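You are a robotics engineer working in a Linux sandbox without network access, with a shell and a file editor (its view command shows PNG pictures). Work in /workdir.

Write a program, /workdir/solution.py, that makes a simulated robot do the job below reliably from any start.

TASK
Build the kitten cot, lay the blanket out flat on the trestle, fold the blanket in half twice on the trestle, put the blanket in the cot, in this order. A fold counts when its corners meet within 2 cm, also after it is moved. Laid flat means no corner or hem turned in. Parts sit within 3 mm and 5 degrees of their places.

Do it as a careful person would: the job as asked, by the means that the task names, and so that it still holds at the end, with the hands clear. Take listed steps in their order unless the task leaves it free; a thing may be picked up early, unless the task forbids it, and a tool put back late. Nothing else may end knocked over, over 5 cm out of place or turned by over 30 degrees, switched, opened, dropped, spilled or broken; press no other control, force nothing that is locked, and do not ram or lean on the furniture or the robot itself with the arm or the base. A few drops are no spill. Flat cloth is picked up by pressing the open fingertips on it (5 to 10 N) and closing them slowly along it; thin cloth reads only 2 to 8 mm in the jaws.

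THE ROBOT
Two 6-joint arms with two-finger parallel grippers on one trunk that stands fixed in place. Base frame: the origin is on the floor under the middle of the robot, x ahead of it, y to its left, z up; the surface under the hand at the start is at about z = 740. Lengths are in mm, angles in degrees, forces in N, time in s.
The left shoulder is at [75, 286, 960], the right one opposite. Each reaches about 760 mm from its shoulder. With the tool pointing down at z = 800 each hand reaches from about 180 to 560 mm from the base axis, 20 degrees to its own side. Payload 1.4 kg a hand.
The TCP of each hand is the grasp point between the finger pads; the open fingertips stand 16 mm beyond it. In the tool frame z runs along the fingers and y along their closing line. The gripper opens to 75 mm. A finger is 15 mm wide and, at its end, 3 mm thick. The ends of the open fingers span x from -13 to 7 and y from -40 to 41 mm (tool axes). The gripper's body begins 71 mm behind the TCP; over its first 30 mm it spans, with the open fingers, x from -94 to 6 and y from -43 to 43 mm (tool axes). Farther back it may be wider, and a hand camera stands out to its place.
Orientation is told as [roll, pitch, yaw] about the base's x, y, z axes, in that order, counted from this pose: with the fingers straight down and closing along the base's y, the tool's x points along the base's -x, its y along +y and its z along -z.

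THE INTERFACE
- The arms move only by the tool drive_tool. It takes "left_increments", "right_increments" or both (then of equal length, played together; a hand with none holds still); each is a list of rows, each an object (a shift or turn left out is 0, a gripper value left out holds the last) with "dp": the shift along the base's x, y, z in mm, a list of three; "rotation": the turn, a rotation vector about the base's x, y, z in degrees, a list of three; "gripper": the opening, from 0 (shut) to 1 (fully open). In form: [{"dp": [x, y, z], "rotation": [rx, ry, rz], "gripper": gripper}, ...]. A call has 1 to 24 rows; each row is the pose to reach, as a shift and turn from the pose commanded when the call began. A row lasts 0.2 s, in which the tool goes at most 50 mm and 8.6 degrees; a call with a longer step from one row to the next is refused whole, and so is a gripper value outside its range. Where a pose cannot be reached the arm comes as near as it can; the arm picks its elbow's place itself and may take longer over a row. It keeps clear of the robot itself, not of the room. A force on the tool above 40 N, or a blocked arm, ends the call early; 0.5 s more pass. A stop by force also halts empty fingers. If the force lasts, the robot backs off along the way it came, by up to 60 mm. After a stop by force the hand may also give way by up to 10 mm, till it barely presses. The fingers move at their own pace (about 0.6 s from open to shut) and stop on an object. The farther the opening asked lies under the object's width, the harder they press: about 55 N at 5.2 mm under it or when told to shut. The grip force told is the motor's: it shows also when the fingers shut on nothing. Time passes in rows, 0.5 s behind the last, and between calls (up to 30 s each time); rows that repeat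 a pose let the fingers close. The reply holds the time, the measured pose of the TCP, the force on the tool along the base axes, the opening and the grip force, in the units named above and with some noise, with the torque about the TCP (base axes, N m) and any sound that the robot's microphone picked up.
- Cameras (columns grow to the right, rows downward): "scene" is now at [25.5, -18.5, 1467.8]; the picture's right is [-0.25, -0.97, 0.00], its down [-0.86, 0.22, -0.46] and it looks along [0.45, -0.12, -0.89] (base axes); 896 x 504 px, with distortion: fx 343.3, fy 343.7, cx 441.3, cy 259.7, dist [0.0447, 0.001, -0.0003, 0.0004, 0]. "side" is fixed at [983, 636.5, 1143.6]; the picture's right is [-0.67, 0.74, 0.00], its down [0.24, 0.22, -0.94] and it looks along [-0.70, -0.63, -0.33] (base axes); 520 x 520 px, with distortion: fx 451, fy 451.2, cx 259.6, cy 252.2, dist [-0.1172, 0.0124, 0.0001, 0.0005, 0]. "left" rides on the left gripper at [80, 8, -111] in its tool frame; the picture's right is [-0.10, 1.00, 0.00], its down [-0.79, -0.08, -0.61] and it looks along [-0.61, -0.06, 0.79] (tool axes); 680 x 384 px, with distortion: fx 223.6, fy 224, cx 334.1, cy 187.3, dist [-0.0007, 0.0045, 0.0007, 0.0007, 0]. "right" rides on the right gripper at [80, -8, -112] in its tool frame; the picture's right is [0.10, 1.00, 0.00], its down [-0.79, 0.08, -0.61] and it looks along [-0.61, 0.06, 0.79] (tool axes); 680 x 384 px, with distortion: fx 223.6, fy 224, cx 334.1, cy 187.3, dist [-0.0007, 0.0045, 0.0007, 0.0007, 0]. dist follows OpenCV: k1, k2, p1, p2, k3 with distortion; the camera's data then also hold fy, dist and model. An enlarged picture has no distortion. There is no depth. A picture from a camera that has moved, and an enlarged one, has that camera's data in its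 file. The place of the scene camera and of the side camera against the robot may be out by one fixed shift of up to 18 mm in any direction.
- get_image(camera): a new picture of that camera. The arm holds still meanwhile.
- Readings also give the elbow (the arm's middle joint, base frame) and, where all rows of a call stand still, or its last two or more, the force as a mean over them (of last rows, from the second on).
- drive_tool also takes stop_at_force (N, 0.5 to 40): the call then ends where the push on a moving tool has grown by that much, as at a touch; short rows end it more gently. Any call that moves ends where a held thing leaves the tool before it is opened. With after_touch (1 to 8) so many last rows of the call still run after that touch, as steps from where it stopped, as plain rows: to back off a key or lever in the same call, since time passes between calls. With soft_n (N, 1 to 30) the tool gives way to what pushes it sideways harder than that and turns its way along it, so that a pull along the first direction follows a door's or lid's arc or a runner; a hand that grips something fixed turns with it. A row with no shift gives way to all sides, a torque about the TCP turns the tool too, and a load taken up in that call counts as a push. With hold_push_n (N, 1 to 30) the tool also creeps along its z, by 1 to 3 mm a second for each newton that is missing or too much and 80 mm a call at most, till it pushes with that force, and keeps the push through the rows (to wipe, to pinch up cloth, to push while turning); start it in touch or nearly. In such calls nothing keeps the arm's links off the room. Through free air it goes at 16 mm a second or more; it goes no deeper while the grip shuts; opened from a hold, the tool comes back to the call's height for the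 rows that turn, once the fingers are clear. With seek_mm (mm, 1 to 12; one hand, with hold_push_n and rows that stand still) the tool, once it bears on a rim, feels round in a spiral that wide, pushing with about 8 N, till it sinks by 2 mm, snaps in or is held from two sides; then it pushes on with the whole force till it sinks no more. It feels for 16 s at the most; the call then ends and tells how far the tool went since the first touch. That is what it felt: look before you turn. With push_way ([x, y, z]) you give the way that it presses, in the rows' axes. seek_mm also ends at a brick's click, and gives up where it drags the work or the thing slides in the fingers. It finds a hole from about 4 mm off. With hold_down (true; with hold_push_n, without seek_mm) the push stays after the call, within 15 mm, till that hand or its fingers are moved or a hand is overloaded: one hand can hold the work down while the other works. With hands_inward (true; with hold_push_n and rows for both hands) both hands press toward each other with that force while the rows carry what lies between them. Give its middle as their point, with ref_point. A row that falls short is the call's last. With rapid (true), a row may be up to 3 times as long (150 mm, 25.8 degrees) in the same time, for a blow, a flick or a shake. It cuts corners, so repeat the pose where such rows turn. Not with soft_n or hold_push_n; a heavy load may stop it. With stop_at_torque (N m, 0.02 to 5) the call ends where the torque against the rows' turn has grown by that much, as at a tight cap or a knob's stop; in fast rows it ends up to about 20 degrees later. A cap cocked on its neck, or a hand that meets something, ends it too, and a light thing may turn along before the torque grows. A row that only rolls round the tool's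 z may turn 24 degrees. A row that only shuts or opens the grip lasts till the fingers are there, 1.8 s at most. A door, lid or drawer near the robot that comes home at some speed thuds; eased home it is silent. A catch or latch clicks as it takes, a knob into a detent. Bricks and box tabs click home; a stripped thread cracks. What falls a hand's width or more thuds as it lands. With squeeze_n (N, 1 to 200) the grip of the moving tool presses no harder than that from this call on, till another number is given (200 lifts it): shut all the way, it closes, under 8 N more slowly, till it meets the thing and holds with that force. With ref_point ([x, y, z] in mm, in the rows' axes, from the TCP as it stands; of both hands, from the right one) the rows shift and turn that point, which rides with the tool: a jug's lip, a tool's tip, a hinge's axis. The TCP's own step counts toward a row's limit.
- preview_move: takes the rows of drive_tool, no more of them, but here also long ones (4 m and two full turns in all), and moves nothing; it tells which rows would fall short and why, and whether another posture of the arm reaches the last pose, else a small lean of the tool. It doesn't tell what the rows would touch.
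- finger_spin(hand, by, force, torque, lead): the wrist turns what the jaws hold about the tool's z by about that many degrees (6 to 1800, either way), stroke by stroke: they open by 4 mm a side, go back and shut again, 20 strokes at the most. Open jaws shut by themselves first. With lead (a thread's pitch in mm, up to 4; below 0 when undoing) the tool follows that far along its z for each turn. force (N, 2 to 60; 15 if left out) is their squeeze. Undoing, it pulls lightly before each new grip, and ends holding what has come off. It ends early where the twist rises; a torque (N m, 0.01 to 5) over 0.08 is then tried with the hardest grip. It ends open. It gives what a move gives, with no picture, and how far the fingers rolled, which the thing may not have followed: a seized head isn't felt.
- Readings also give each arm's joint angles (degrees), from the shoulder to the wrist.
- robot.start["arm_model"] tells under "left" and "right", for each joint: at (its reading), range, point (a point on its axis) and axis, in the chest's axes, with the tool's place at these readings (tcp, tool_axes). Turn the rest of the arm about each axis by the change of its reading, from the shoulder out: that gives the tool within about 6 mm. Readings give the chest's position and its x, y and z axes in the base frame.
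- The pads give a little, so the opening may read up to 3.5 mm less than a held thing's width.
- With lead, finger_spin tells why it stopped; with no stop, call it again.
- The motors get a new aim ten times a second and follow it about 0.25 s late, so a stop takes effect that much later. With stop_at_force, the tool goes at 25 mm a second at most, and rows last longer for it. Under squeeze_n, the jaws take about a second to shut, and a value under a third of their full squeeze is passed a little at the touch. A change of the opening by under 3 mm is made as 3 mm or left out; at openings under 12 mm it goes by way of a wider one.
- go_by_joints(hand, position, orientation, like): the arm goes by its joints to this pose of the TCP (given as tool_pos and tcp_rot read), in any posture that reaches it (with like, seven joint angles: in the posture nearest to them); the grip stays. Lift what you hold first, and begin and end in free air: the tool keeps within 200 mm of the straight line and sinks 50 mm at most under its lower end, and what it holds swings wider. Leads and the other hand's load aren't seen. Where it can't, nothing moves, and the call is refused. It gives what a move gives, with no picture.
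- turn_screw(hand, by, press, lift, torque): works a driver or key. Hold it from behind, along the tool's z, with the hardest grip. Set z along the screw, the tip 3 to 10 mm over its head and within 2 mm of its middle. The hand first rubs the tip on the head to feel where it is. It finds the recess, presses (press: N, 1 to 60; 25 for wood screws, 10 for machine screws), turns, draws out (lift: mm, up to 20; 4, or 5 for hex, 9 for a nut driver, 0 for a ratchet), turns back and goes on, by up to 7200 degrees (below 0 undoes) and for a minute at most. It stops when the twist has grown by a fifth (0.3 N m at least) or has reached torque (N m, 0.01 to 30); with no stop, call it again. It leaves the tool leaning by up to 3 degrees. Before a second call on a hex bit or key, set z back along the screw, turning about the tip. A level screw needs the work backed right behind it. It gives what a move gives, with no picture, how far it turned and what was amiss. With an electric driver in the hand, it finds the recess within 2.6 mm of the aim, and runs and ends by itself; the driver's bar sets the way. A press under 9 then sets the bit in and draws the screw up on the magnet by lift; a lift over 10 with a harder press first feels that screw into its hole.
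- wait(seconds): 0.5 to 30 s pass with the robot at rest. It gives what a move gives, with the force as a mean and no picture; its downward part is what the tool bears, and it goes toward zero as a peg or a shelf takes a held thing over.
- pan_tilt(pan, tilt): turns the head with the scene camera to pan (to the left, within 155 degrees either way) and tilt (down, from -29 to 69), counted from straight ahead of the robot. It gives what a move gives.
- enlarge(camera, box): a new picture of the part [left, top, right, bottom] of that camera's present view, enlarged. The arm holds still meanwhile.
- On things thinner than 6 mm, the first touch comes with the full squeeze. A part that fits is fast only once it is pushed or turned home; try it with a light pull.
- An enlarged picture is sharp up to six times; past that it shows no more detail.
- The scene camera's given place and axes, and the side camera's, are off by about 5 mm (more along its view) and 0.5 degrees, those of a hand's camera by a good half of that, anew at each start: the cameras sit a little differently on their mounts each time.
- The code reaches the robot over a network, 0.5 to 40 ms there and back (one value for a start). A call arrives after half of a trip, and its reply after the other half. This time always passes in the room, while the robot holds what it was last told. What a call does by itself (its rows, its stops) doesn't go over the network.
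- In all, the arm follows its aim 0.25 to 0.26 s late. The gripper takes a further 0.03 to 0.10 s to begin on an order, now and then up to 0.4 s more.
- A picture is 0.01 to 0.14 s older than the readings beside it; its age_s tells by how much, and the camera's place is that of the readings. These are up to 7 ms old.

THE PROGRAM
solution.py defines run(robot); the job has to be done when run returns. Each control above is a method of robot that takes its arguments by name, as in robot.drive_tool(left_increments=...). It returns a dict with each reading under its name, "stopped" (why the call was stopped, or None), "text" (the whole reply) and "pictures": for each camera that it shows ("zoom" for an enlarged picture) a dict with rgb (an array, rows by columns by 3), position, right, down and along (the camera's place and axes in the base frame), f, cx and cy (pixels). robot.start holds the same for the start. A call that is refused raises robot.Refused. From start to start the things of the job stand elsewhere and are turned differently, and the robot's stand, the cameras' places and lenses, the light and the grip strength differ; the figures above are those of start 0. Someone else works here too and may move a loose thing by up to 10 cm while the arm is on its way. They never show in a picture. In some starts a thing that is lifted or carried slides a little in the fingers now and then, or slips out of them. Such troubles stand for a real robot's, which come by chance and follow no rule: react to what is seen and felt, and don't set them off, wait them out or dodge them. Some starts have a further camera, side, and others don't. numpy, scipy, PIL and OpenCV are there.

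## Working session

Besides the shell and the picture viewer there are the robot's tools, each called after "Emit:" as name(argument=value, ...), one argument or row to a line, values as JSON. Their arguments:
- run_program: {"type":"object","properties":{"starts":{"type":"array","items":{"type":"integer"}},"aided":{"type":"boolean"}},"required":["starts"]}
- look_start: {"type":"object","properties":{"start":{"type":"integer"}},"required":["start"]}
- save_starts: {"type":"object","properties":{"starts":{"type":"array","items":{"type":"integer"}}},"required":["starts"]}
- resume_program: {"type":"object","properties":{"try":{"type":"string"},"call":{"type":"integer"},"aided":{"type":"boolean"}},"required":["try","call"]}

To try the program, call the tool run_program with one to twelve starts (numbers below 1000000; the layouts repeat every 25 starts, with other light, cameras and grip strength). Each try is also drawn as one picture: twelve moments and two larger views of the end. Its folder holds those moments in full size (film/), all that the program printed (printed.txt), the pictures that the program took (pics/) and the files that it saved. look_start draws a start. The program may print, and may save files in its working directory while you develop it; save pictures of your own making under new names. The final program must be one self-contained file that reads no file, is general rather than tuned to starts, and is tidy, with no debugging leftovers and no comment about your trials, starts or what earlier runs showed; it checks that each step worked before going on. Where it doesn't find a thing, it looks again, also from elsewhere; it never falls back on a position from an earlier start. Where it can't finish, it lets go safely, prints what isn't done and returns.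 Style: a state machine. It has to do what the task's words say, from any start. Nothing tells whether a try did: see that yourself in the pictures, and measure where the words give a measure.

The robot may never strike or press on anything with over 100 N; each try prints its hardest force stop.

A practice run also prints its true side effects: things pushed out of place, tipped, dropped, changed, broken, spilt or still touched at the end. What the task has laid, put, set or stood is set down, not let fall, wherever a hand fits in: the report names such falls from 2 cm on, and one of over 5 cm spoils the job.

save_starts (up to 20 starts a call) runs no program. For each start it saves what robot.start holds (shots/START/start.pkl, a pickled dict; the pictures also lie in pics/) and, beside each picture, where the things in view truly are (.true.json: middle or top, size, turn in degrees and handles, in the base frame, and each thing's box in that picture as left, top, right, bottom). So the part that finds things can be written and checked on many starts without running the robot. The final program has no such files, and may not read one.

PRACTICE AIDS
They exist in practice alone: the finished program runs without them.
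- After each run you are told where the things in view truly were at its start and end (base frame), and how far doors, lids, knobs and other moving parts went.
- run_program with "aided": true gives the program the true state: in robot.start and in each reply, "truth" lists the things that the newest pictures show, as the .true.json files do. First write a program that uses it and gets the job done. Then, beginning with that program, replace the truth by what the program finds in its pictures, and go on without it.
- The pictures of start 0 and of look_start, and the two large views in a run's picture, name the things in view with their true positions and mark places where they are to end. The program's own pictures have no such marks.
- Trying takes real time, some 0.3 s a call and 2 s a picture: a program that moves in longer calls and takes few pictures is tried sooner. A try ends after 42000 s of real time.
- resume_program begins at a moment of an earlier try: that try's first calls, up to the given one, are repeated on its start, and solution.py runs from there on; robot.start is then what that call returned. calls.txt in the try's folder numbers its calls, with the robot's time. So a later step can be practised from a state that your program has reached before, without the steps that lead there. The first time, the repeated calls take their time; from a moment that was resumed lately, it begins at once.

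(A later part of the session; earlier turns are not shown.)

View /tmp/m.png

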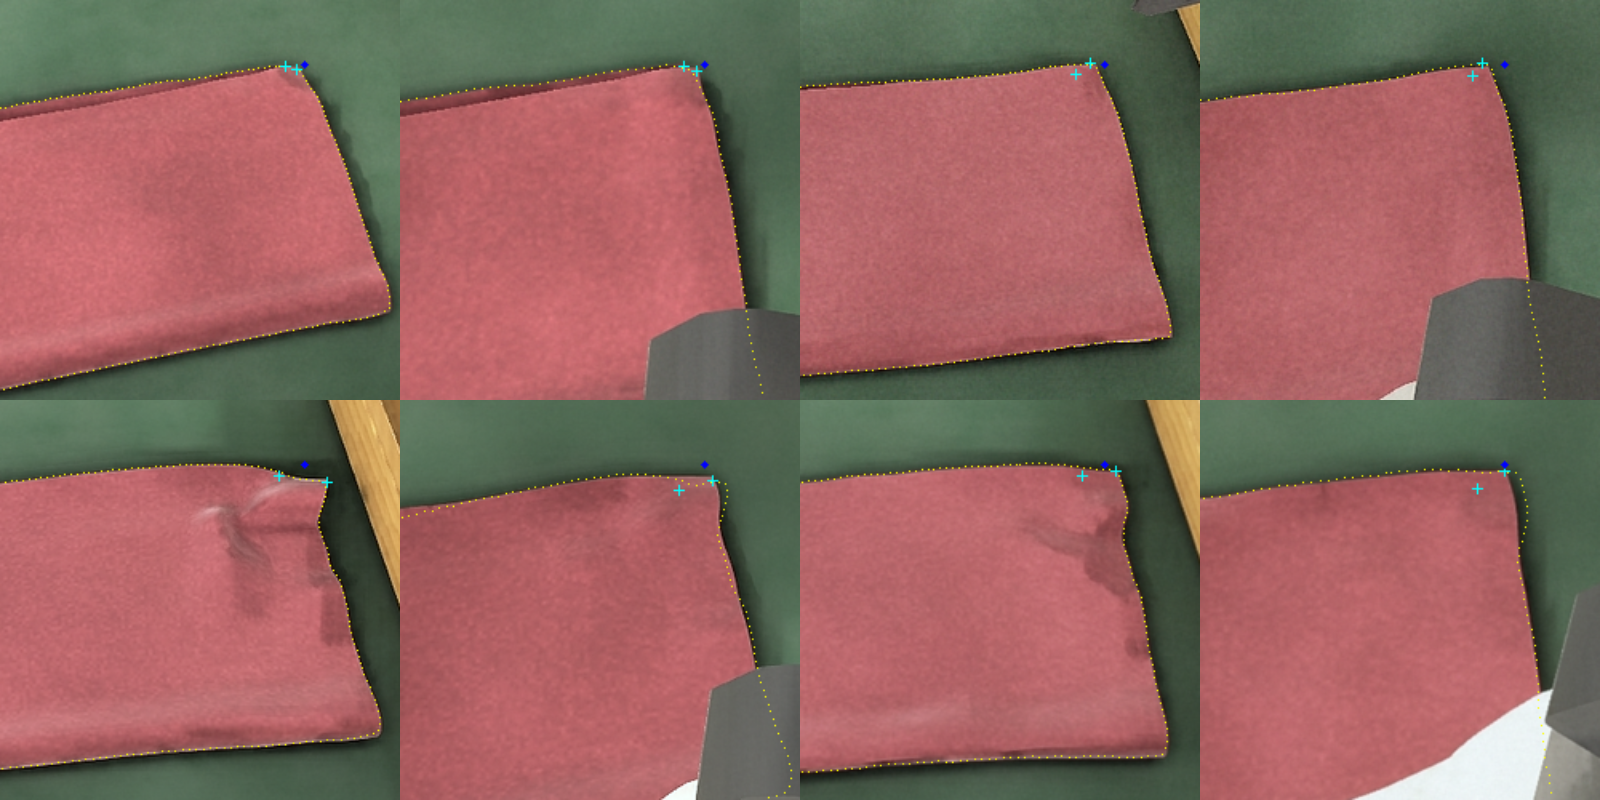

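```bash
cd /workdir && wc -l src/*.py && cat src/h_cloth.py
```

```text
   208 src/a_base.py
   222 src/b_shapes.py
    81 src/c_room.py
   252 src/d_rig.py
   458 src/e_survey.py
   113 src/f_reach.py
   484 src/g_build.py
   361 src/h_cloth.py
   202 src/i_fold.py
   199 src/j_job.py
  2580 total


# ---------------------------------------------------------------- handling the blanket

LONG, SHORT = 520.0, 380.0
DIAGONAL = np.hypot(LONG, SHORT)
HEM = np.r_[block((-SHORT / 2, SHORT / 2), np.linspace(-LONG / 2, LONG / 2, 19), [0]),
            block(np.linspace(-SHORT / 2, SHORT / 2, 14), (-LONG / 2, -LONG / 3, LONG / 3, LONG / 2), [0])]
P = dict(chord=72, total=50, depth=50, step=8, floor=10, press=8, wipe=0, tension=12)


def trailing(length, laid, friction=0.3):
    """How far beyond a cloth's free end, and how high, it is held so that a part of it lies taut."""
    pull, hanging = friction * laid + 1e-3, length - laid
    return laid + pull * np.arcsinh(hanging / pull), np.hypot(hanging, pull) - pull


class Nip:
    """Where the fingers are to meet on the cloth, and from how far before and beyond that point along a heading.

    The finger beyond stands higher by a step, on the layers that the finger before is to scoop off the trestle.
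    """

    def __init__(self, point, closing, before, beyond=0.0, care=(1, 0.7, 4), step=0.0, level=TABLE_Z):
        self.point, self.closing, self.care, self.step = at_height(point, level), closing, care, step
        self.opening, self.back, self.up = before + beyond, (before - beyond) / 2, 2 + 0.8 * step * before / (before + beyond)

    def facing(self, way):
        """Counts the closing line from that end which is nearer to a heading, so that the cloth isn't twisted."""
        if abs(wrap(self.closing - way)) > 90:
            self.closing, self.back, self.step = self.closing + 180, -self.back, -self.step
        return self

    def nod(self, opening):
        return np.degrees(np.arcsin(self.step / max(opening, abs(self.step) + P["floor"])))

    def stations(self):
        """Above the cloth, open on it, and shut."""
        first, last = self.nod(self.opening), self.nod(0)
        return [Station(self.point + 85 * EZ, self.closing, first, (0.4, 0.2, 0.4), FREE, self.opening, 6, self.back, drop=60),
                Station(self.point + self.up * EZ, self.closing, first, self.care, pinching(first), self.opening, 4, self.back, 0),
                Station(self.point + self.up * EZ, self.closing, last, self.care, pinching(last), 20, 2, self.back / 2, 0)]

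    def shutting(self, start, end, share):
        """The hand's pose, between the open and the shut one, when the jaws have gone a share of their way."""
        first, now, last = (self.nod(opening * self.opening) for opening in (1, 1 - share, 0))
        pose, follow = (blend(start, end, (now - first) / (last - first)), (1.1, 1.1, 0.5)) if self.step else (start, 0.5)
        return shift(tip(start) + (self.point - tip(start)) * follow * share - tip(pose)) @ pose


class Squeeze(Nip):
    """The fingertips stand on the trestle on either side of a corner, and gather all its layers as they follow it inward."""

    def __init__(self, rim, inward):
        along, across, _ = (rim @ turn(EZ, inward)).T
        depth = max(depth for depth in range(16, 37, 2) if depth == 16 or np.ptp(across[along < along.min() + depth]) < P["chord"])
        chord = across[along < along.min() + depth]
        super().__init__(turn(EZ, inward) @ (along.min() + depth, chord.min() + np.ptp(chord) / 2, 0), inward + 90, 37.5, 37.5, (2, 0.5, 4))
        self.slide = (P["total"] - depth) * toward(inward)

    def shutting(self, start, end, share):
        return shift(share * self.slide) @ start


def corner_nip(point, inward, layers=1):
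    depth, step = {1: (44, 0), 2: (P["depth"], P["step"])}[layers]
    return Nip(point + depth * toward(inward), inward, depth + 14, step=step)


def approaches(nips, later):
    return {hand: nip.stations() + (later[hand] if later else []) for hand, nip in nips.items()}


class Cloth:
    """Pinches, carries and lays the blanket."""

    def __init__(self, rig, scene):
        self.rig, self.scene = rig, scene
        self.flips, self.spot, self.run_up = {}, None, 0.0

    def at(self, away, left, up=0.0):
        return apply(self.spot, (away, left, up))

    def local(self, points):
        return apply(inverse(self.spot), points)

    def way(self, degrees=0.0):
        return heading(self.spot[:3, 0]) + degrees

    def choose_spot(self, **moved):
        """Picks the place for the flat blanket: clear of the edges and of the things, in sight and near."""
        scene, eye = self.scene, self.rig.view.eye
        spots = scene.table @ np.concatenate([frame(turn(EZ, yaw), block(np.arange(-190, -60, 6), np.arange(-130, 260, 10), [0]))
                                              for yaw in range(-12, 13, 3)])
        points = apply(spots, HEM)
        edges = (scene.table_size / 2 + 5 - np.abs(apply(inverse(scene.table), points)[..., :2])).min(-1)
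        over_beam = eye + (points - eye) * (eye[2] - 899) / (eye[2] - TABLE_Z)
        room = np.minimum.reduce([edges, scene.room(points, **moved), BODY.distance(over_beam - 30 * EZ)]).min(1)
        scores = np.interp(room, (-200, 28, 38), (-200, 28, 31)) - 0.15 * norm(spots[:, :2, 3] - (250, -20))
        self.spot = spots[np.argmax(scores)]
        self.run_up = max(far for far in range(0, 51, 5)
                          if not far or scene.room(apply(self.spot, HEM[HEM[:, 0] > 150] + far * EX), **moved).min() > 3)
        trace("spot", self.spot[:3, 3], self.way(), room[np.argmax(scores)], self.run_up)

    def look(self):
        region = apply(self.spot, HEM * (1.1, 1.1, 1))
        self.scene.expect_blanket(region)
        self.scene.step_aside([hand for hand in HANDS if hand not in self.flips], region)
        outline = self.scene.find_blanket()
        trace("blanket", outline.area / LONG / SHORT, outline=outline)
        return outline

    def plan(self, stations, flips=None):
        cost, paths, flips = plan_paths(self.rig, stations, self.scene.boxes("table", "blanket"), flips,
                                        any(hand not in stations for hand in self.flips))
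        if not np.isfinite(cost):
            raise Trouble("the blanket is out of reach")
        for hand in paths:
            if OTHER[hand] not in {**paths, **self.flips}:
                self.scene.make_way(hand, paths[hand])
        return paths, flips

    def effort(self, nips, later=None):
        return plan_paths(self.rig, approaches(nips, later), self.scene.boxes("table", "blanket"), None,
                          any(hand not in nips for hand in self.flips))[0]

    def take(self, nips, later):
        for _ in range(2):
            if self.pinch({hand: nip for hand, nip in nips.items() if hand not in self.flips}, None if self.flips else later):
                return
        raise Trouble("the fingers got no hold of the blanket")

    def pinch(self, nips, later=None):
        """Presses the open fingertips on the cloth, closes them slowly and lifts; later are stations to go on to."""
        rig = self.rig
        paths, flips = self.plan(approaches(nips, later))
        downs = {hand: path[1] for hand, path in paths.items()}
        rig.travel({hand: path[0] for hand, path in paths.items()}, self.scene.boxes(),
                   {hand: nip.opening for hand, nip in nips.items()}, more=True)
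        rig.move({hand: shift(22 * EZ) @ pose for hand, pose in downs.items()})
        rig.move(downs, bias=rig.sag(nips), more=True)
        free = {hand: rig.bias[hand] for hand in nips}

        def pressing():
            return {hand: free[hand] + rig.lean(hand, -P["press"] * EZ) for hand in nips}

        rig.stay(nips, bias=pressing(), rows=2)
        trace("pressed", [(tip(rig.pose(h)) - tip(rig.goal[h]), rig.goal[h][:3, 2]) for h in nips], peek=(self, nips))
        with contextlib.suppress(Stopped):
            for shares in itertools.pairwise(np.linspace(0, 1, 5)):
                rig.move({hand: nip.shutting(*paths[hand][1:3], shares[1]) for hand, nip in nips.items()},
                         {hand: nip.opening * np.subtract(1, shares) for hand, nip in nips.items()},
                         bias=pressing(), rows=2, more=shares[1] < 1)
                trace("closing", peek=(self, nips), quiet=not PEEK)
        with contextlib.suppress(Stopped):
            if any(rig.opening[hand] for hand in nips):
                rig.stay(nips, dict.fromkeys(nips, 0))
        with contextlib.suppress(Stopped):
            rig.move({hand: shift(45 * EZ) @ rig.goal[hand] for hand in nips}, bias=free, pace=0.5)
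        trace("pinched", [(h[0], rig.gap(h), (tip(rig.pose(h)) - nips[h].point).astype(int)) for h in nips], grips=(rig, nips))
        self.flips.update({hand: flips[hand] for hand in nips if 0.8 < rig.gap(hand) < 35 and not rig.opening[hand]})
        return all(hand in self.flips for hand in nips)

    def carry(self, stations, **options):
        self.rig.move(self.plan(stations, self.flips)[0], **options)
        if not options.get("more") and any(self.rig.gap(hand) < 0.8 for hand in stations):
            raise Trouble("the blanket slipped out")

    def line(self, course, **options):
        """Stations for both hands from rows of (away, span, up)."""
        return {hand: [Station(self.at(away, SIDE[hand] * span / 2, up), self.way(), **options)
                       for away, span, up in course] for hand in HANDS}

    def span(self):
        return norm(tip(self.rig.pose("left")) - tip(self.rig.pose("right")))

    def stretch(self):
        """Lifts the blanket and parts the hands until it is taut between them; gives their distance."""
        rig = self.rig
        self.carry(self.line([(60, max(self.span(), 350), 420)]), pace=0.6)
        while True:
            across = tip(rig.goal["left"]) - tip(rig.goal["right"])
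            if norm(across) > min(self.span() + 22, DIAGONAL):
                trace("taut", norm(across), self.span())
                return self.span()
            rig.move({hand: shift(20 * SIDE[hand] * unit(across)) @ rig.goal[hand] for hand in HANDS})

    def lay(self, hem, span, hanging):
        """Lands the hanging cloth's end so far away, and draws the hands back and down to the near side of its place."""
        near = 14 - SHORT / 2
        course = [(0, hanging + 15)] + [trailing(hanging, share * hanging, 0.12) for share in (0.05, 0.2, 0.4, 0.6, 0.75)]
        course = [(hem - back, up) for back, up in course if hem - back > near]
        course += [(max(hem - hanging - 60, near), 10)] * int(hem - near > hanging - 30)
        paths = self.plan({hand: [Station(self.at(away, side * span / 2, up), self.way(-30 * side * (up < 100)), 15 * (up < 100),
                                          (0.3, 0.3, 0.3), opening=20, margin=12 if up > 100 else 4)
                                  for away, up in course] for hand, side in SIDE.items()}, self.flips)[0]
        self.rig.move({hand: path[0] for hand, path in paths.items()}, pace=0.3)
        self.rig.stay(paths, bias=self.rig.sag(paths, 0.7), rows=4, more=True)
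        self.rig.move({hand: path[1:] for hand, path in paths.items()}, pace=0.45)
        trace("laid", [tip(self.rig.pose(h)).astype(int) for h in HANDS], hem, [self.local(tip(p[0])).astype(int) for p in paths.values()])

    def let_go(self, outward):
        """Opens hands and strokes the cloth out with them, each toward a heading."""
        rig, stations = self.rig, {}
        flips = {hand: self.flips[hand] for hand in outward}
        for hand, way in outward.items():
            closing, point = heading(rig.goal[hand][:3, 1]) + 180 * flips[hand], tip(rig.goal[hand])
            stations[hand] = [Station(point + out * toward(way) + up * EZ, closing, care=(0.4, 0.15, 0.15), opening=30, margin=2)
                              for out, up in ((15 + P["wipe"], 0), (15 + P["wipe"], 45), (10, 110))]
        paths = self.plan(stations, flips)[0]
        rig.move({hand: shift(10 * toward(way)) @ rig.goal[hand] for hand, way in outward.items()},
                 dict.fromkeys(outward, 30), rows=4, more=True)
        self.flips = {hand: flip for hand, flip in self.flips.items() if hand not in outward}
        rig.move(paths, pace=0.5)

    def put_down(self):
        """Lowers what the hands still hold of the blanket onto the trestle, and takes them off it."""
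        rig = self.rig
        self.flips = {hand: flip for hand, flip in self.flips.items() if 0.8 < rig.gap(hand) < 20}
        with contextlib.suppress(Trouble):
            if self.flips:
                height = max(tip(rig.goal[hand])[2] for hand in self.flips) - TABLE_Z
                stations = self.line([(20, 260, max(height, 150)), (-90, 260, 40)])
                self.carry({hand: stations[hand] for hand in self.flips}, pace=0.5, more=True)
                self.let_go({hand: self.way(90 * SIDE[hand]) for hand in self.flips})
        self.flips = {}
        for hand in HANDS:
            with contextlib.suppress(Trouble):
                rig.stay([hand], {hand: 40}, rows=3, more=True)
                rig.move({hand: shift(max(TABLE_Z + 90 - tip(rig.goal[hand])[2], 0) * EZ) @ rig.goal[hand]}, bias=unbiased([hand]))

    def nips(self, tips):
        return {hand: corner_nip(t.point, t.inward).facing(self.way()) for hand, t in tips.items()}

    def within_reach(self, choices):
        """The first of some choices of tips, by hand, that can be pinched; None if none can."""
        return next((tips for tips in choices if self.scene.room([t.point for t in tips.values()]).min() > 0
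                     and self.effort(self.nips(tips)) < 25), None)

    def grab(self, tips, stirred=False):
        """Pinches up a tip of the outline with each hand named; where the cloth was stirred it looks for that tip anew."""
        for attempt in range(3):
            if attempt or stirred:
                seen = self.look().tips()
                tips = {hand: min(seen, key=lambda t: norm(t.point - old.point) - 40 * t.score)
                        for hand, old in tips.items() if hand not in self.flips}
            if self.pinch(self.nips(tips), None if self.flips else self.line([(100, LONG, 400)])):
                return
        raise Trouble("the fingers got no hold of the blanket")


class Spreader:
    """Lays the blanket out flat."""

    def __init__(self, cloth):
        self.cloth, self.rig, self.scene = cloth, cloth.rig, cloth.scene
        self.rng, self.shortfall = np.random.default_rng(0), 15.0

    def trail(self, hand, length):
        """Hangs the blanket from one hand and draws it aside, so that a corner that hangs so low lies in the open."""
        cloth, side = self.cloth, SIDE[hand]
        points = [at_height((tip(self.rig.goal[hand]) + cloth.at(-50, -150 * side)) / 2, TABLE_Z + 300)]
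        points += [cloth.at(away, side * (aside * length - 145), up * length) for away, aside, up in
                   ((-80, 0, 0.83), (-80, 0, 1.06), (-70, 0.01, 1), (0, 0.41, 0.6), (30, 0.69, 0.59))]
        path = cloth.plan({hand: [Station(point, cloth.way(), care=(0.1, 0.15, 0.15)) for point in points]}, cloth.flips)[0][hand]
        self.rig.move({hand: path[:3]}, pace=0.6)
        self.rig.move({hand: path[3:]}, pace=0.4)

    def take_anywhere(self, outline):
        """Pinches the blanket wherever it can be had, also in the cot; gives the hand that holds it."""
        cloth, scene, rim = self.cloth, self.scene, outline.points[:, :2].astype(np.float32)
        points = [point for point in self.rng.uniform(outline.points.min(0), outline.points.max(0), (300, 3))
                  if cv2.pointPolygonTest(rim, point[:2], True) > 22]
        points = np.array(points)[np.argsort(-np.minimum(scene.room(points), 45), kind="stable")]
        in_cot = outline.picture.raised(points, TABLE_Z + COT_FLOOR + 3)
        points = np.r_[points[scene.room(points) > 30][:12], in_cot[scene.room(in_cot) < -55][:12]]
        for point in points:
            hand = min(HANDS, key=lambda hand: norm(point - ARM_BASE[hand]))
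            nips = {hand: Nip(point, cloth.way(), 28, 28, care=(0.1, 0.7, 4), level=point[2] - 2)}
            if cloth.effort(nips) < 10 and cloth.pinch(nips):
                return hand
        raise Trouble("the fingers got no hold of the blanket")

    def take_by_the_tail(self, outline, anywhere):
        """Takes the blanket up with one hand, and its lowest corner with the other, which it names."""
        cloth = self.cloth
        tips = sorted(outline.tips(), key=lambda t: -norm(t.point - outline.points.mean(0)) - 200 * (t.score > 0.6)
                      - 3 * min(t.point[0] - 225, 0))
        first = not anywhere and cloth.within_reach({hand: t} for t in tips for hand in HANDS[::1 if cloth.local(t.point)[1] > 100 else -1])
        if first:
            cloth.grab(first)
        hand = min(first) if first else self.take_anywhere(outline)
        for length in (630, 420)[::1 if first else -1]:
            self.trail(hand, length)
            with contextlib.suppress(Unseen):
                tips = sorted(cloth.look().tips(), key=lambda t: -t.point @ toward(cloth.way(-100 * SIDE[hand])) - 80 * t.score)
                tail = cloth.within_reach({OTHER[hand]: t} for t in tips[:3])
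                if tail:
                    cloth.grab(tail)
                    return OTHER[hand]
        raise Trouble("no corner of the blanket is within reach")

    def long_edges(self, tips):
        """The pairs of tips, by hand, that look like the ends of a long edge, the best first."""
        pairs = [(a, b) for a, b in itertools.permutations(tips, 2) if min(a.score, b.score) > 0.15
                 and LONG - 70 < norm(a.point - b.point) < LONG + 25 and (a.point - b.point) @ self.cloth.spot[:3, 1] > 300]
        pairs.sort(key=lambda pair: -sum(t.score + self.cloth.local(t.point)[0] / 400 for t in pair))
        return [dict(zip(HANDS, pair)) for pair in pairs]

    def trade(self, outline, tips, surer, doubt):
        """Gives up a hold for the free corner from which a long hem runs to the other hand; names the surer hand.

        doubt tells how much it counts against a trade that it gives up the hold that is more surely on a corner.
        """
        cloth, holds = self.cloth, {hand: tip(self.rig.pose(hand)) for hand in HANDS}
        high = holds[surer][2] > TABLE_Z + 60

        def merit(hand, corner):
            hold = holds[OTHER[hand]]
            return (4 * max(outline.hem(corner.point, hold), high) + 1.5 * min(corner.score / 0.4, 1)
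                    - min(abs(norm(corner.point - hold) + 45 - LONG) / 100, 1.2) - doubt * (hand == surer))

        choices = sorted(itertools.product(HANDS, tips), key=lambda choice: -merit(*choice))
        choice = cloth.within_reach({hand: corner} for hand, corner in choices[:4])
        if not choice:
            raise Trouble("no corner of the blanket is within reach")
        (hand, corner), = choice.items()
        trace("trade", hand, corner.point, corner.score, merit(hand, corner))
        cloth.let_go({hand: cloth.way(135 * SIDE[hand])})
        cloth.grab(choice, high)
        return hand if corner.score > 0.25 else OTHER[hand]

    def lay_out(self, surer):
        """Lays the blanket down from both hands until they hold a long edge and it lies taut before them."""
        cloth, misses = self.cloth, 0
        for _ in range(7):
            span = cloth.stretch()
            hanging = np.interp(span, (400, 440, 520, 620), (500, 352, 391, 320))
            beyond = cloth.run_up + self.shortfall if 440 < span < 520 else min(450 - cloth.spot[0, 3], cloth.run_up)
            cloth.lay(SHORT / 2 + beyond, min(span + P["tension"], LONG + 20), hanging)
            outline, near = cloth.look(), cloth.local(tip(self.rig.goal["left"]))[0]
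            tips = [t for t in outline.tips() if cloth.local(t.point)[0] > near + 150]
            if span < 440 or outline.area < 0.6 * LONG * SHORT or misses > 1 and not self.long_edges(tips):
                surer, misses = self.trade(outline, tips, surer, 0.1 if span > 590 else 1.5), 0
                continue
            away, left, _ = cloth.local(outline.points).T
            slack = near + hanging - away[np.abs(left) < 40].max()
            trace("slack", slack, self.shortfall, len(self.long_edges(tips)))
            if self.long_edges(tips):
                if slack < 12 or misses > 1:
                    return cloth.let_go({hand: cloth.way(135 * SIDE[hand]) for hand in HANDS})
                self.shortfall = min(self.shortfall + slack, 55)
            misses += 1
        raise Trouble("no long edge of the blanket was found")

    def spread(self, outline, afresh):
        """One round of laying the blanket out; afresh, it makes no use of how the blanket lies."""
        edge = not afresh and self.cloth.within_reach(self.long_edges(outline.tips()))
        if edge:
            self.cloth.grab(edge)
        self.lay_out("left" if edge else self.take_by_the_tail(outline, afresh))
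```

```bash
cd /workdir && cat src/i_fold.py src/j_job.py
```

```text
# ---------------------------------------------------------------- folding

Q = dict(lead=11, along=-3, lead2=(0, 0, 0), grip=26, inset=17, splay=45, nod=30, narrow=4, short=42, drag=10, low=18, wide=45, aside=5)


def rectangle(outline, way):
    """Where the four sides of an outline meet, counter-clockwise from the near right as seen along a heading."""
    points = outline.points[:, :2]
    box = cv2.boxPoints(cv2.minAreaRect(points.astype(np.float32))).astype(float)
    box = np.array([box[np.argmax(unit(box - box.mean(0)) @ toward(way + angle)[:2])] for angle in (-135, -45, 45, 135)])

    def side(start, end, across):
        run, inset = (points - start) @ unit(end - start), (points - start) @ unit(across - start)
        near = points[(inset < 50) & (run > 35) & (run < 120)]
        if len(near) < 10:
            raise Trouble("the blanket doesn't lie as a rectangle")
        x, y, *point = cv2.fitLine(near.astype(np.float32), cv2.DIST_HUBER, 0, 0.01, 0.01).ravel()
        return -y, x, np.dot((-y, x), point)

    lines = np.array([(side(corner, before, after), side(corner, after, before))
                      for before, corner, after in zip(np.roll(box, 1, 0), box, np.roll(box, -1, 0))])
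    return np.array([at_height(np.linalg.solve(pair[:, :2], pair[:, 2]), TABLE_Z) for pair in lines])


def misfit(outline, way, size):
    """By how many mm an outline's sides miss a size, and by how many it strays from sharp corners and fair sides."""
    if abs(outline.area / np.prod(size) - 1) < 0.2:
        with contextlib.suppress(Trouble):
            corners = rectangle(outline, way)
            sides = np.roll(corners, -1, 0) - corners
            dents = np.abs(np.cross(unit(sides), outline.points[:, None] - corners)[..., 2]).min(1)
            gaps = norm((outline.points[:, None] - corners)[..., :2]).min(0)
            trace("misfit", norm(sides), dents.max(), gaps)
            return np.abs(norm(sides) - np.tile(size, 2)).max(), max(dents.max() / 2, gaps.max())
    return np.inf, np.inf


class Fold:
    """The way of the hands that bring one edge of the lying blanket over onto the opposite one.

    corners run counter-clockwise from the right end of the edge that is lifted, as seen along the fold;
    sides tells for each hand whether it takes the left end (1) or the right one (-1).
    On its way up, the edge draws the rest of the blanket after it by a drag.
    """

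    def __init__(self, outline, corners, sides, layers, drag):
        self.outline, self.sides, self.layers, self.drag = outline, sides, layers, drag
        run = corners[[1, 2]].mean(0) - corners[[0, 3]].mean(0)
        self.way, self.length = heading(run), norm(run)
        self.starts = {hand: corners[(3 + 3 * side) // 2] for hand, side in sides.items()}
        self.ends = {hand: corners[(3 + side) // 2] for hand, side in sides.items()}
        self.flaps = dict.fromkeys(sides, Q["grip"])
        self.nips = {hand: corner_nip(self.starts[hand], self.way - 45 * side, layers).facing(self.way) for hand, side in sides.items()}

    def point(self, hand, corners, run, up):
        return corners[hand] + turn(EZ, self.way) @ (run, -self.sides[hand] * Q["inset"], up)

    def station(self, hand, point, share, **options):
        """The fingers turn from the hanging cloth to the lying one as the share of it that lies grows."""
        side = self.sides[hand]
        care = (np.array([0.4, 0.15, 0.25]) + 0.5 * (share == 1)) * (1.4 ** side if self.layers > 1 else 1)
        return Station(point, self.way + Q["splay"] * side * share, -Q["nod"] * share, care, sway=-25 * side * (1 - share), **options)

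    def tug(self):
        return {hand: [Station(self.point(hand, self.starts, 6, 24), nip.closing, care=(0.6, 0.3, 0.6), margin=4, give=15)]
                for hand, nip in self.nips.items()}

    def lift(self):
        lying, stations = self.length / 2 + 25, {}
        line = self.length - self.drag - lying - 42
        for hand, flap in self.flaps.items():
            free = self.length - flap
            high = np.interp(lying, *trailing(free, np.linspace(0, free - 1, 50)))
            course = [(12 + line / 4, 0.4 * high), (0.6 * line, 0.75 * high), (line, high), (line + 10, free - lying + 35)]
            stations[hand] = [self.station(hand, self.point(hand, self.starts, *stop), 0, give=30) for stop in course]
            stations[hand][-1].shown = np.array(list(self.ends.values())) - self.drag * toward(self.way)
        return stations

    def descent(self, drag=0.0):
        stations = {}
        for hand, flap in self.flaps.items():
            free = self.length / 2 - flap
            course = [(*trailing(free, share * free, 0.25), share) for share in (0, 0.15, 0.4, 0.65)] + [(free, 11, 1)]
            stations[hand] = [self.station(hand, self.point(hand, self.ends, run - drag - self.length / 2, up + 6 * self.layers), share,
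                                           opening=20, margin=4, give=0) for run, up, share in course]
        return stations

    def course(self):
        return {hand: self.lift()[hand][2:] + row[2::2] for hand, row in self.descent(self.drag).items()}

    def slide(self, hand, outline, drag):
        """How the corner that a hand is to meet has slid."""
        offsets = self.ends[hand] - self.outline.points
        return outline.follow(self.outline, (norm(offsets) < 260) & (offsets @ toward(self.way) < 160), shift(-drag * toward(self.way)))

    def gauge(self, hand, outline, hold):
        """Measures the flap in a hand by how far the taut cloth reaches from it."""
        with contextlib.suppress(Unseen):
            end = apply(self.slide(hand, outline, 18), self.ends[hand])
            self.flaps[hand] = np.clip((self.ends[hand] - self.starts[hand] - end + hold) @ toward(self.way), 12, 55)
        trace("flap", hand, self.flaps[hand], flap=(self, hand, outline, hold))

    def aim(self, outline, lead):
        slides = {hand: self.slide(hand, outline, self.drag) for hand in self.sides}
        self.way += np.mean([heading(slide[:3, 0]) for slide in slides.values()])
        self.ends = {hand: apply(slides[hand], end) + turn(EZ, self.way) @ lead for hand, end in self.ends.items()}


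class Transfer:
    """The way of the hands that carry the folded blanket by the ends of its open long edge and lay it across the cot."""

    def __init__(self, outline, corners):
        way, self.sides = heading(corners[[0, 3]].mean(0) - corners[1:3].mean(0)), {"left": -1, "right": 1}
        rim = outline.picture.raised(outline.points, TABLE_Z + 14)
        low, high = np.percentile(rim @ turn(EZ, way), (5, 95), 0)
        self.start, self.length = frame(turn(EZ, way)) @ shift(low[0], (low[1] + high[1]) / 2, TABLE_Z), high[0] - low[0]
        self.nips = {hand: Squeeze(rim, way - 45 * side).facing(way) for hand, side in self.sides.items()}
        self.holds = {hand: apply(inverse(self.start), nip.point + nip.slide) for hand, nip in self.nips.items()}
        self.hanging = self.length - Q["short"]

    def bed(self, cot):
        """Where in the cot the held edge is to lie."""
        return min((cot @ frame(turn(EZ, way)) @ shift(10 - self.length / 2, -Q["aside"], COT_FLOOR) for way in (-90, 90)), key=lambda bed: bed[0, 0])

    def strain(self, cot):
        """How far the hands must stretch, huddle up to the body or turn, to lay the blanket in a cot that stands so."""
        bed = self.bed(cot)
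        points = apply(bed, [[(run, hold[1], 0) for run in (self.length, 30)] for hold in self.holds.values()])
        reach = norm((points - [[ARM_BASE[hand]] for hand in self.holds])[..., :2])
        return (((np.maximum(reach - 560, 0) / 50) ** 2 + (np.maximum(270 - points[..., 0], 0) / 25) ** 2).sum()
                + (heading(-bed[:3, 0]) / 30) ** 2)

    def stations(self, place, course):
        """The right hand, which has the four corners, keeps its attitude best and comes down farthest."""
        return {hand: [Station(apply(place, (run, self.holds[hand][1] - Q["narrow"] * side, max(up, 34 * (side < 0)))), heading(place[:3, 0]) + 45 * side, 0,
                               np.array([0.4, 0.2, 0.5 - 0.2 * share]) * 1.4 ** side, opening=40 - 20 * share, margin=2, give=30 * int(share))
                       for run, up in course for share in [np.clip(up / 100 - 0.3, 0, 1)]] for hand, side in self.sides.items()}

    def lift(self, cot):
        rise = self.stations(self.start, [(70, 110), (0.6 * self.length, self.hanging - 20), (0.6 * self.length, self.hanging + 110)])
        over = self.stations(self.bed(cot), [(0.6 * self.length, self.hanging + 85), (self.length + Q["drag"], self.hanging + 55)])
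        return {hand: rise[hand] + over[hand] for hand in HANDS}

    def descent(self, cot):
        course = [trailing(self.hanging, share * self.hanging) for share in (0.01, 0.2, 0.4, 0.6, 0.75)]
        return self.stations(self.bed(cot), [(self.length + Q["drag"] - run, up) for run, up in course] + [(Q["short"] - 8, Q["low"])])

    def course(self, cot):
        return {hand: self.lift(cot)[hand][2::2] + self.descent(cot)[hand][2::3] for hand in HANDS}


class Folder:
    """Folds the flat blanket twice and lays it in the cot."""

    def __init__(self, cloth):
        self.cloth, self.rig, self.scene = cloth, cloth.rig, cloth.scene

    def fold(self, folds, lead):
        """Makes the easiest of some folds; lead tells how far the corners are to land from those that are seen."""
        cloth, rig = self.cloth, self.rig
        fold = min(folds, key=lambda fold: cloth.effort(fold.nips, fold.course())) if folds[1:] else folds[0]
        trace("fold", fold.sides, fold.ends)
        cloth.take(fold.nips, fold.course())
        cloth.carry(fold.tug(), pace=0.3)
        outline = cloth.look()
        for hand in HANDS:
            fold.gauge(hand, outline, tip(rig.pose(hand)))
        cloth.carry(fold.lift(), pace=0.4)
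        fold.aim(cloth.look(), lead)
        paths = cloth.plan(fold.descent(), cloth.flips)[0]
        for part in (slice(0, 1), slice(1, 3), slice(3, 5)):
            rig.move({hand: path[part] for hand, path in paths.items()}, pace=0.35, bias=rig.sag(HANDS, 0.6))
        rig.settle(HANDS, 4, 1)
        trace("stage", stage=(cloth, fold))
        cloth.let_go({hand: fold.way + 45 * side for hand, side in fold.sides.items()})

    def fold_once(self, outline, corners):
        """Folds the near half onto the far one, which it first draws within reach of both hands."""
        crease, back = (corners[[0, 3]] + corners[[1, 2]]) / 2, unit(corners[0] - corners[1])
        nearest = np.interp(corners[3, 1], (250, 300), (305, 255))
        drag = max(drag for drag in range(30, 221, 5) if drag == 30 or (self.scene.on_table(crease + drag * back, 45).all()
                                                                        and (crease + drag * back)[:, 0].min() > nearest))
        self.fold([Fold(outline, corners, {"left": 1, "right": -1}, 1, drag)], (Q["along"], -Q["lead"], 0))

    def fold_twice(self, outline, corners):
        drag = np.clip(-40 - corners[1, 1], 30, LONG / 2 - 15)
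        self.fold([Fold(outline, np.roll(corners, 1, 0), {"left": side, "right": -side}, 2, drag) for side in (1, -1)], Q["lead2"])

    def tuck_in(self, outline, corners):
        cloth, rig, cot, transfer = self.cloth, self.rig, self.scene.cot, Transfer(outline, corners)
        cloth.take(transfer.nips, transfer.course(cot))
        trace("taken", tuck=cloth)
        cloth.carry(transfer.lift(cot), pace=0.4)
        rig.stay(HANDS, bias=rig.sag(HANDS, 0.7), rows=4)
        trace("over", tuck=cloth)
        cloth.carry(transfer.descent(cot), pace=0.4)
        trace("laid", tuck=cloth)
        cloth.flips, way = {}, heading(transfer.bed(cot)[:3, 0])
        rig.stay(HANDS, dict.fromkeys(HANDS, (10, Q["wide"])), rows=6, more=True)
        rig.move({hand: shift(100 * EZ - 10 * toward(way - 45 * side)) @ rig.goal[hand] for hand, side in transfer.sides.items()}, pace=0.4)


# ---------------------------------------------------------------- the job

class State(enum.Enum):
    """The steps of the job in their order, each with the number of times that it may be begun."""

    SURVEY = "find the things", 3
    FETCH_BOARD = "take the boards from the rack", 10
    PASS_BOARD = "pass the boards from hand to hand", 16
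    INSERT_BOARD = "slide the boards into the cot's posts", 10
    CHECK_BOARD = "check that the boards are seated", 10
    MAKE_ROOM = "make room for the blanket", 5
    SPREAD = "lay the blanket out flat", 12
    FOLD_ONCE = "fold the blanket in half", 8
    FOLD_TWICE = "fold the blanket in half again", 8
    DRAW_COT_NEAR = "draw the cot up to the blanket", 8
    TUCK_IN = "put the blanket in the cot", 6
    TIDY_UP = "slide the cot and the rack back", 4
    INSPECT = "check how the blanket lies", 40
    WITHDRAW = "take the hands clear", 3
    DONE = "", 0

    def __init__(self, task, attempts):
        self.task, self.attempts = task, attempts


# How a step needs the blanket to lie: its size, and how far the sides and the corners may be from that.
NEEDS = {State.FOLD_ONCE: ((392, 515), 14, 13), State.FOLD_TWICE: ((200, 525), 30, 30),
         State.DRAW_COT_NEAR: ((205, 265), 40, 35), State.TUCK_IN: ((205, 265), 40, 35)}


class Job:
    """The state machine: each state has a method that does its step, checks it and names the next state."""

    def __init__(self, robot):
        self.rig = Rig(robot)
        self.scene = Scene(self.rig)
        self.builder, self.cloth = Builder(self.rig, self.scene), Cloth(self.rig, self.scene)
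        self.spreader, self.folder = Spreader(self.cloth), Folder(self.cloth)
        self.begun, self.setbacks = dict.fromkeys(State, 0), dict.fromkeys(State, 0)
        self.homes = self.outline = self.due = None

    def run(self, state=State.SURVEY):
        while self.begun[state] < state.attempts:
            self.begun[state] += 1
            trace("STATE", state.name, job=(self, state))
            try:
                following = getattr(self, state.name.lower())()
                self.setbacks[state], state = 0, following
            except Exception as trouble:
                print("Could not %s: %s." % (state.task, trouble))
                trace("", why(trouble), quiet=True)
                self.setbacks[state] += 1
                state = self.recover(state)
        if state is not State.DONE:
            self.give_up(state)

    def recover(self, state):
        """Gets the hands into a safe state after a setback, and names the state to go on from."""
        if state in (State.FETCH_BOARD, State.PASS_BOARD, State.INSERT_BOARD):
            self.builder.back_off()
            return State.PASS_BOARD if self.builder.holder else State.CHECK_BOARD if self.builder.placed else State.FETCH_BOARD
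        if state in (State.MAKE_ROOM, State.DRAW_COT_NEAR, State.TIDY_UP):
            self.builder.back_off()
        if state in (State.SPREAD, State.FOLD_ONCE, State.FOLD_TWICE, State.TUCK_IN):
            self.cloth.put_down()
            return State.INSPECT
        return state

    def give_up(self, state):
            if self.builder.holder:
                self.builder.put_back(self.board())
            self.scene.rest(which=2)
        steps = list(State)
        print("Not done: %s." % "; ".join(step.task for step in steps[steps.index(state):-1]))

    def board(self):
        return next(name for name in BOARDS if name not in self.scene.seated)

    def survey(self):
        self.scene.survey()
        self.homes = {name: getattr(self.scene, name) for name in ("cot", "rack", "leaflet")}
        return State.FETCH_BOARD

    def fetch_board(self):
        scene, name = self.scene, self.board()
        if self.setbacks[State.FETCH_BOARD]:
            scene.rest(which=2)
            scene.find_cot()
            self.rig.look()
            scene.seek_rack([other for other in BOARDS if other not in scene.seated])
        self.builder.bring_within_reach(name)
        self.builder.fetch(name)
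        return State.PASS_BOARD

    def pass_board(self):
        if self.builder.can_insert(self.board()):
            return State.INSERT_BOARD
        self.builder.pass_on(self.board())
        return State.PASS_BOARD

    def insert_board(self):
        self.builder.insert(self.board())
        return State.CHECK_BOARD

    def check_board(self):
        self.builder.check_seat(self.board())
        return State.FETCH_BOARD if len(self.scene.seated) < len(BOARDS) else State.MAKE_ROOM

    def make_room(self):
        """Slides the rack, the leaflet and the cot aside as far as the flat blanket needs it."""
        scene, cloth = self.scene, self.cloth
        aside = shift(-100 * scene.table[:3, 1]) @ self.homes["cot"]
        scene.find_cot()
        cloth.choose_spot(cot=aside, rack=None, leaflet=nudge(self.homes["leaflet"], scene.table)[1])
        spot = Boxes([(cloth.spot, np.r_[HEM - 500 * EZ, HEM + 500 * EZ])])

        def crowded(cot):
            return max(min(45, spot.distance(apply(aside, COT_RIM)).min()) - spot.distance(apply(cot, COT_RIM)).min(), 0)

        if spot.distance(apply(scene.rack, RACK)).min() < 70 and self.setbacks[State.MAKE_ROOM] < 2:
            scene.find_empty_rack()
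            places = np.concatenate([frame(turn(EZ, yaw) @ scene.rack[:3, :3], scene.places(15, 40)) for yaw in range(-30, 31, 15)])
            points = apply(places, RACK)
            costs = (np.maximum(120 - spot.distance(points).min(1), 0) + astray(places, scene.rack, RACK) / 4
                     + 1e3 * ~(scene.on_table(points, 10) & (scene.room(points, rack=None) > 40) & (points[..., 0] > 230)).all(1))
            self.builder.slide_rack(places[np.argsort(costs)[:200]])
        if spot.distance(apply(scene.leaflet, FOOT_LINE)).min() < 40 and astray(scene.leaflet, self.homes["leaflet"], FOOT_LINE) < 10:
            self.builder.nudge_leaflet()
        for allowed in (8, 12, 20):
            if crowded(scene.cot) > allowed and self.setbacks[State.MAKE_ROOM] < 3:
                self.builder.drag_cot(lambda cot: crowded(cot) / 5 + astray(cot, self.homes["cot"]) / 60, 4000, 160)
        cloth.choose_spot()
        return State.INSPECT

    def inspect(self):
        """Goes on to the step that is due if the blanket lies as that step needs it, or else lays it out anew."""
        self.outline, state = self.cloth.look(), self.due
        if state in NEEDS and self.setbacks[state] < 2:
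            size, *allowed = NEEDS[state]
            if np.less(misfit(self.outline, self.cloth.way(), size), allowed).all():
                return state
        self.setbacks.update(dict.fromkeys(NEEDS, 0))
        return State.SPREAD

    def shape(self):
        return self.outline, rectangle(self.outline, self.cloth.way())

    def spread(self):
        self.due = State.FOLD_ONCE
        self.spreader.spread(self.outline, self.setbacks[State.SPREAD] % 3 == 2)
        return State.INSPECT

    def fold_once(self):
        self.folder.fold_once(*self.shape())
        self.due = State.FOLD_TWICE
        return State.INSPECT

    def fold_twice(self):
        self.folder.fold_twice(*self.shape())
        self.due = State.DRAW_COT_NEAR
        return State.INSPECT

    def draw_cot_near(self):
        """Slides the cot to where both hands reach into it."""
        scene, transfer = self.scene, Transfer(*self.shape())
        scene.find_cot()
        places = np.concatenate([frame(turn(EZ, yaw) @ self.homes["cot"][:3, :3], scene.places(10, 150)) for yaw in range(-10, 11, 10)])
        places = places[np.abs(norm(places[:, :3, 3] - self.outline.points.mean(0)) - 330) < 60]
        places = places[self.builder.free_for_cot(places, 30)]
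        self.builder.steer_cot(min(places, key=lambda cot: transfer.strain(cot) + astray(cot, scene.cot) / 100), 22)
        self.due = State.TUCK_IN
        return State.INSPECT

    def tuck_in(self):
        self.folder.tuck_in(*self.shape())
        return State.TIDY_UP

    def tidy_up(self):
        scene, homes = self.scene, self.homes
        scene.heap = None
        scene.find_cot()
        self.builder.steer_cot(homes["cot"], 25)
        for allowed in (20, 30):
            if astray(scene.rack, homes["rack"], RACK) > allowed:
                scene.find_empty_rack()
                self.builder.slide_rack([homes["rack"]])
        return State.WITHDRAW

    def withdraw(self):
        self.scene.rest(which=2)
        return State.DONE


def run(robot):
    Job(robot).run()
```

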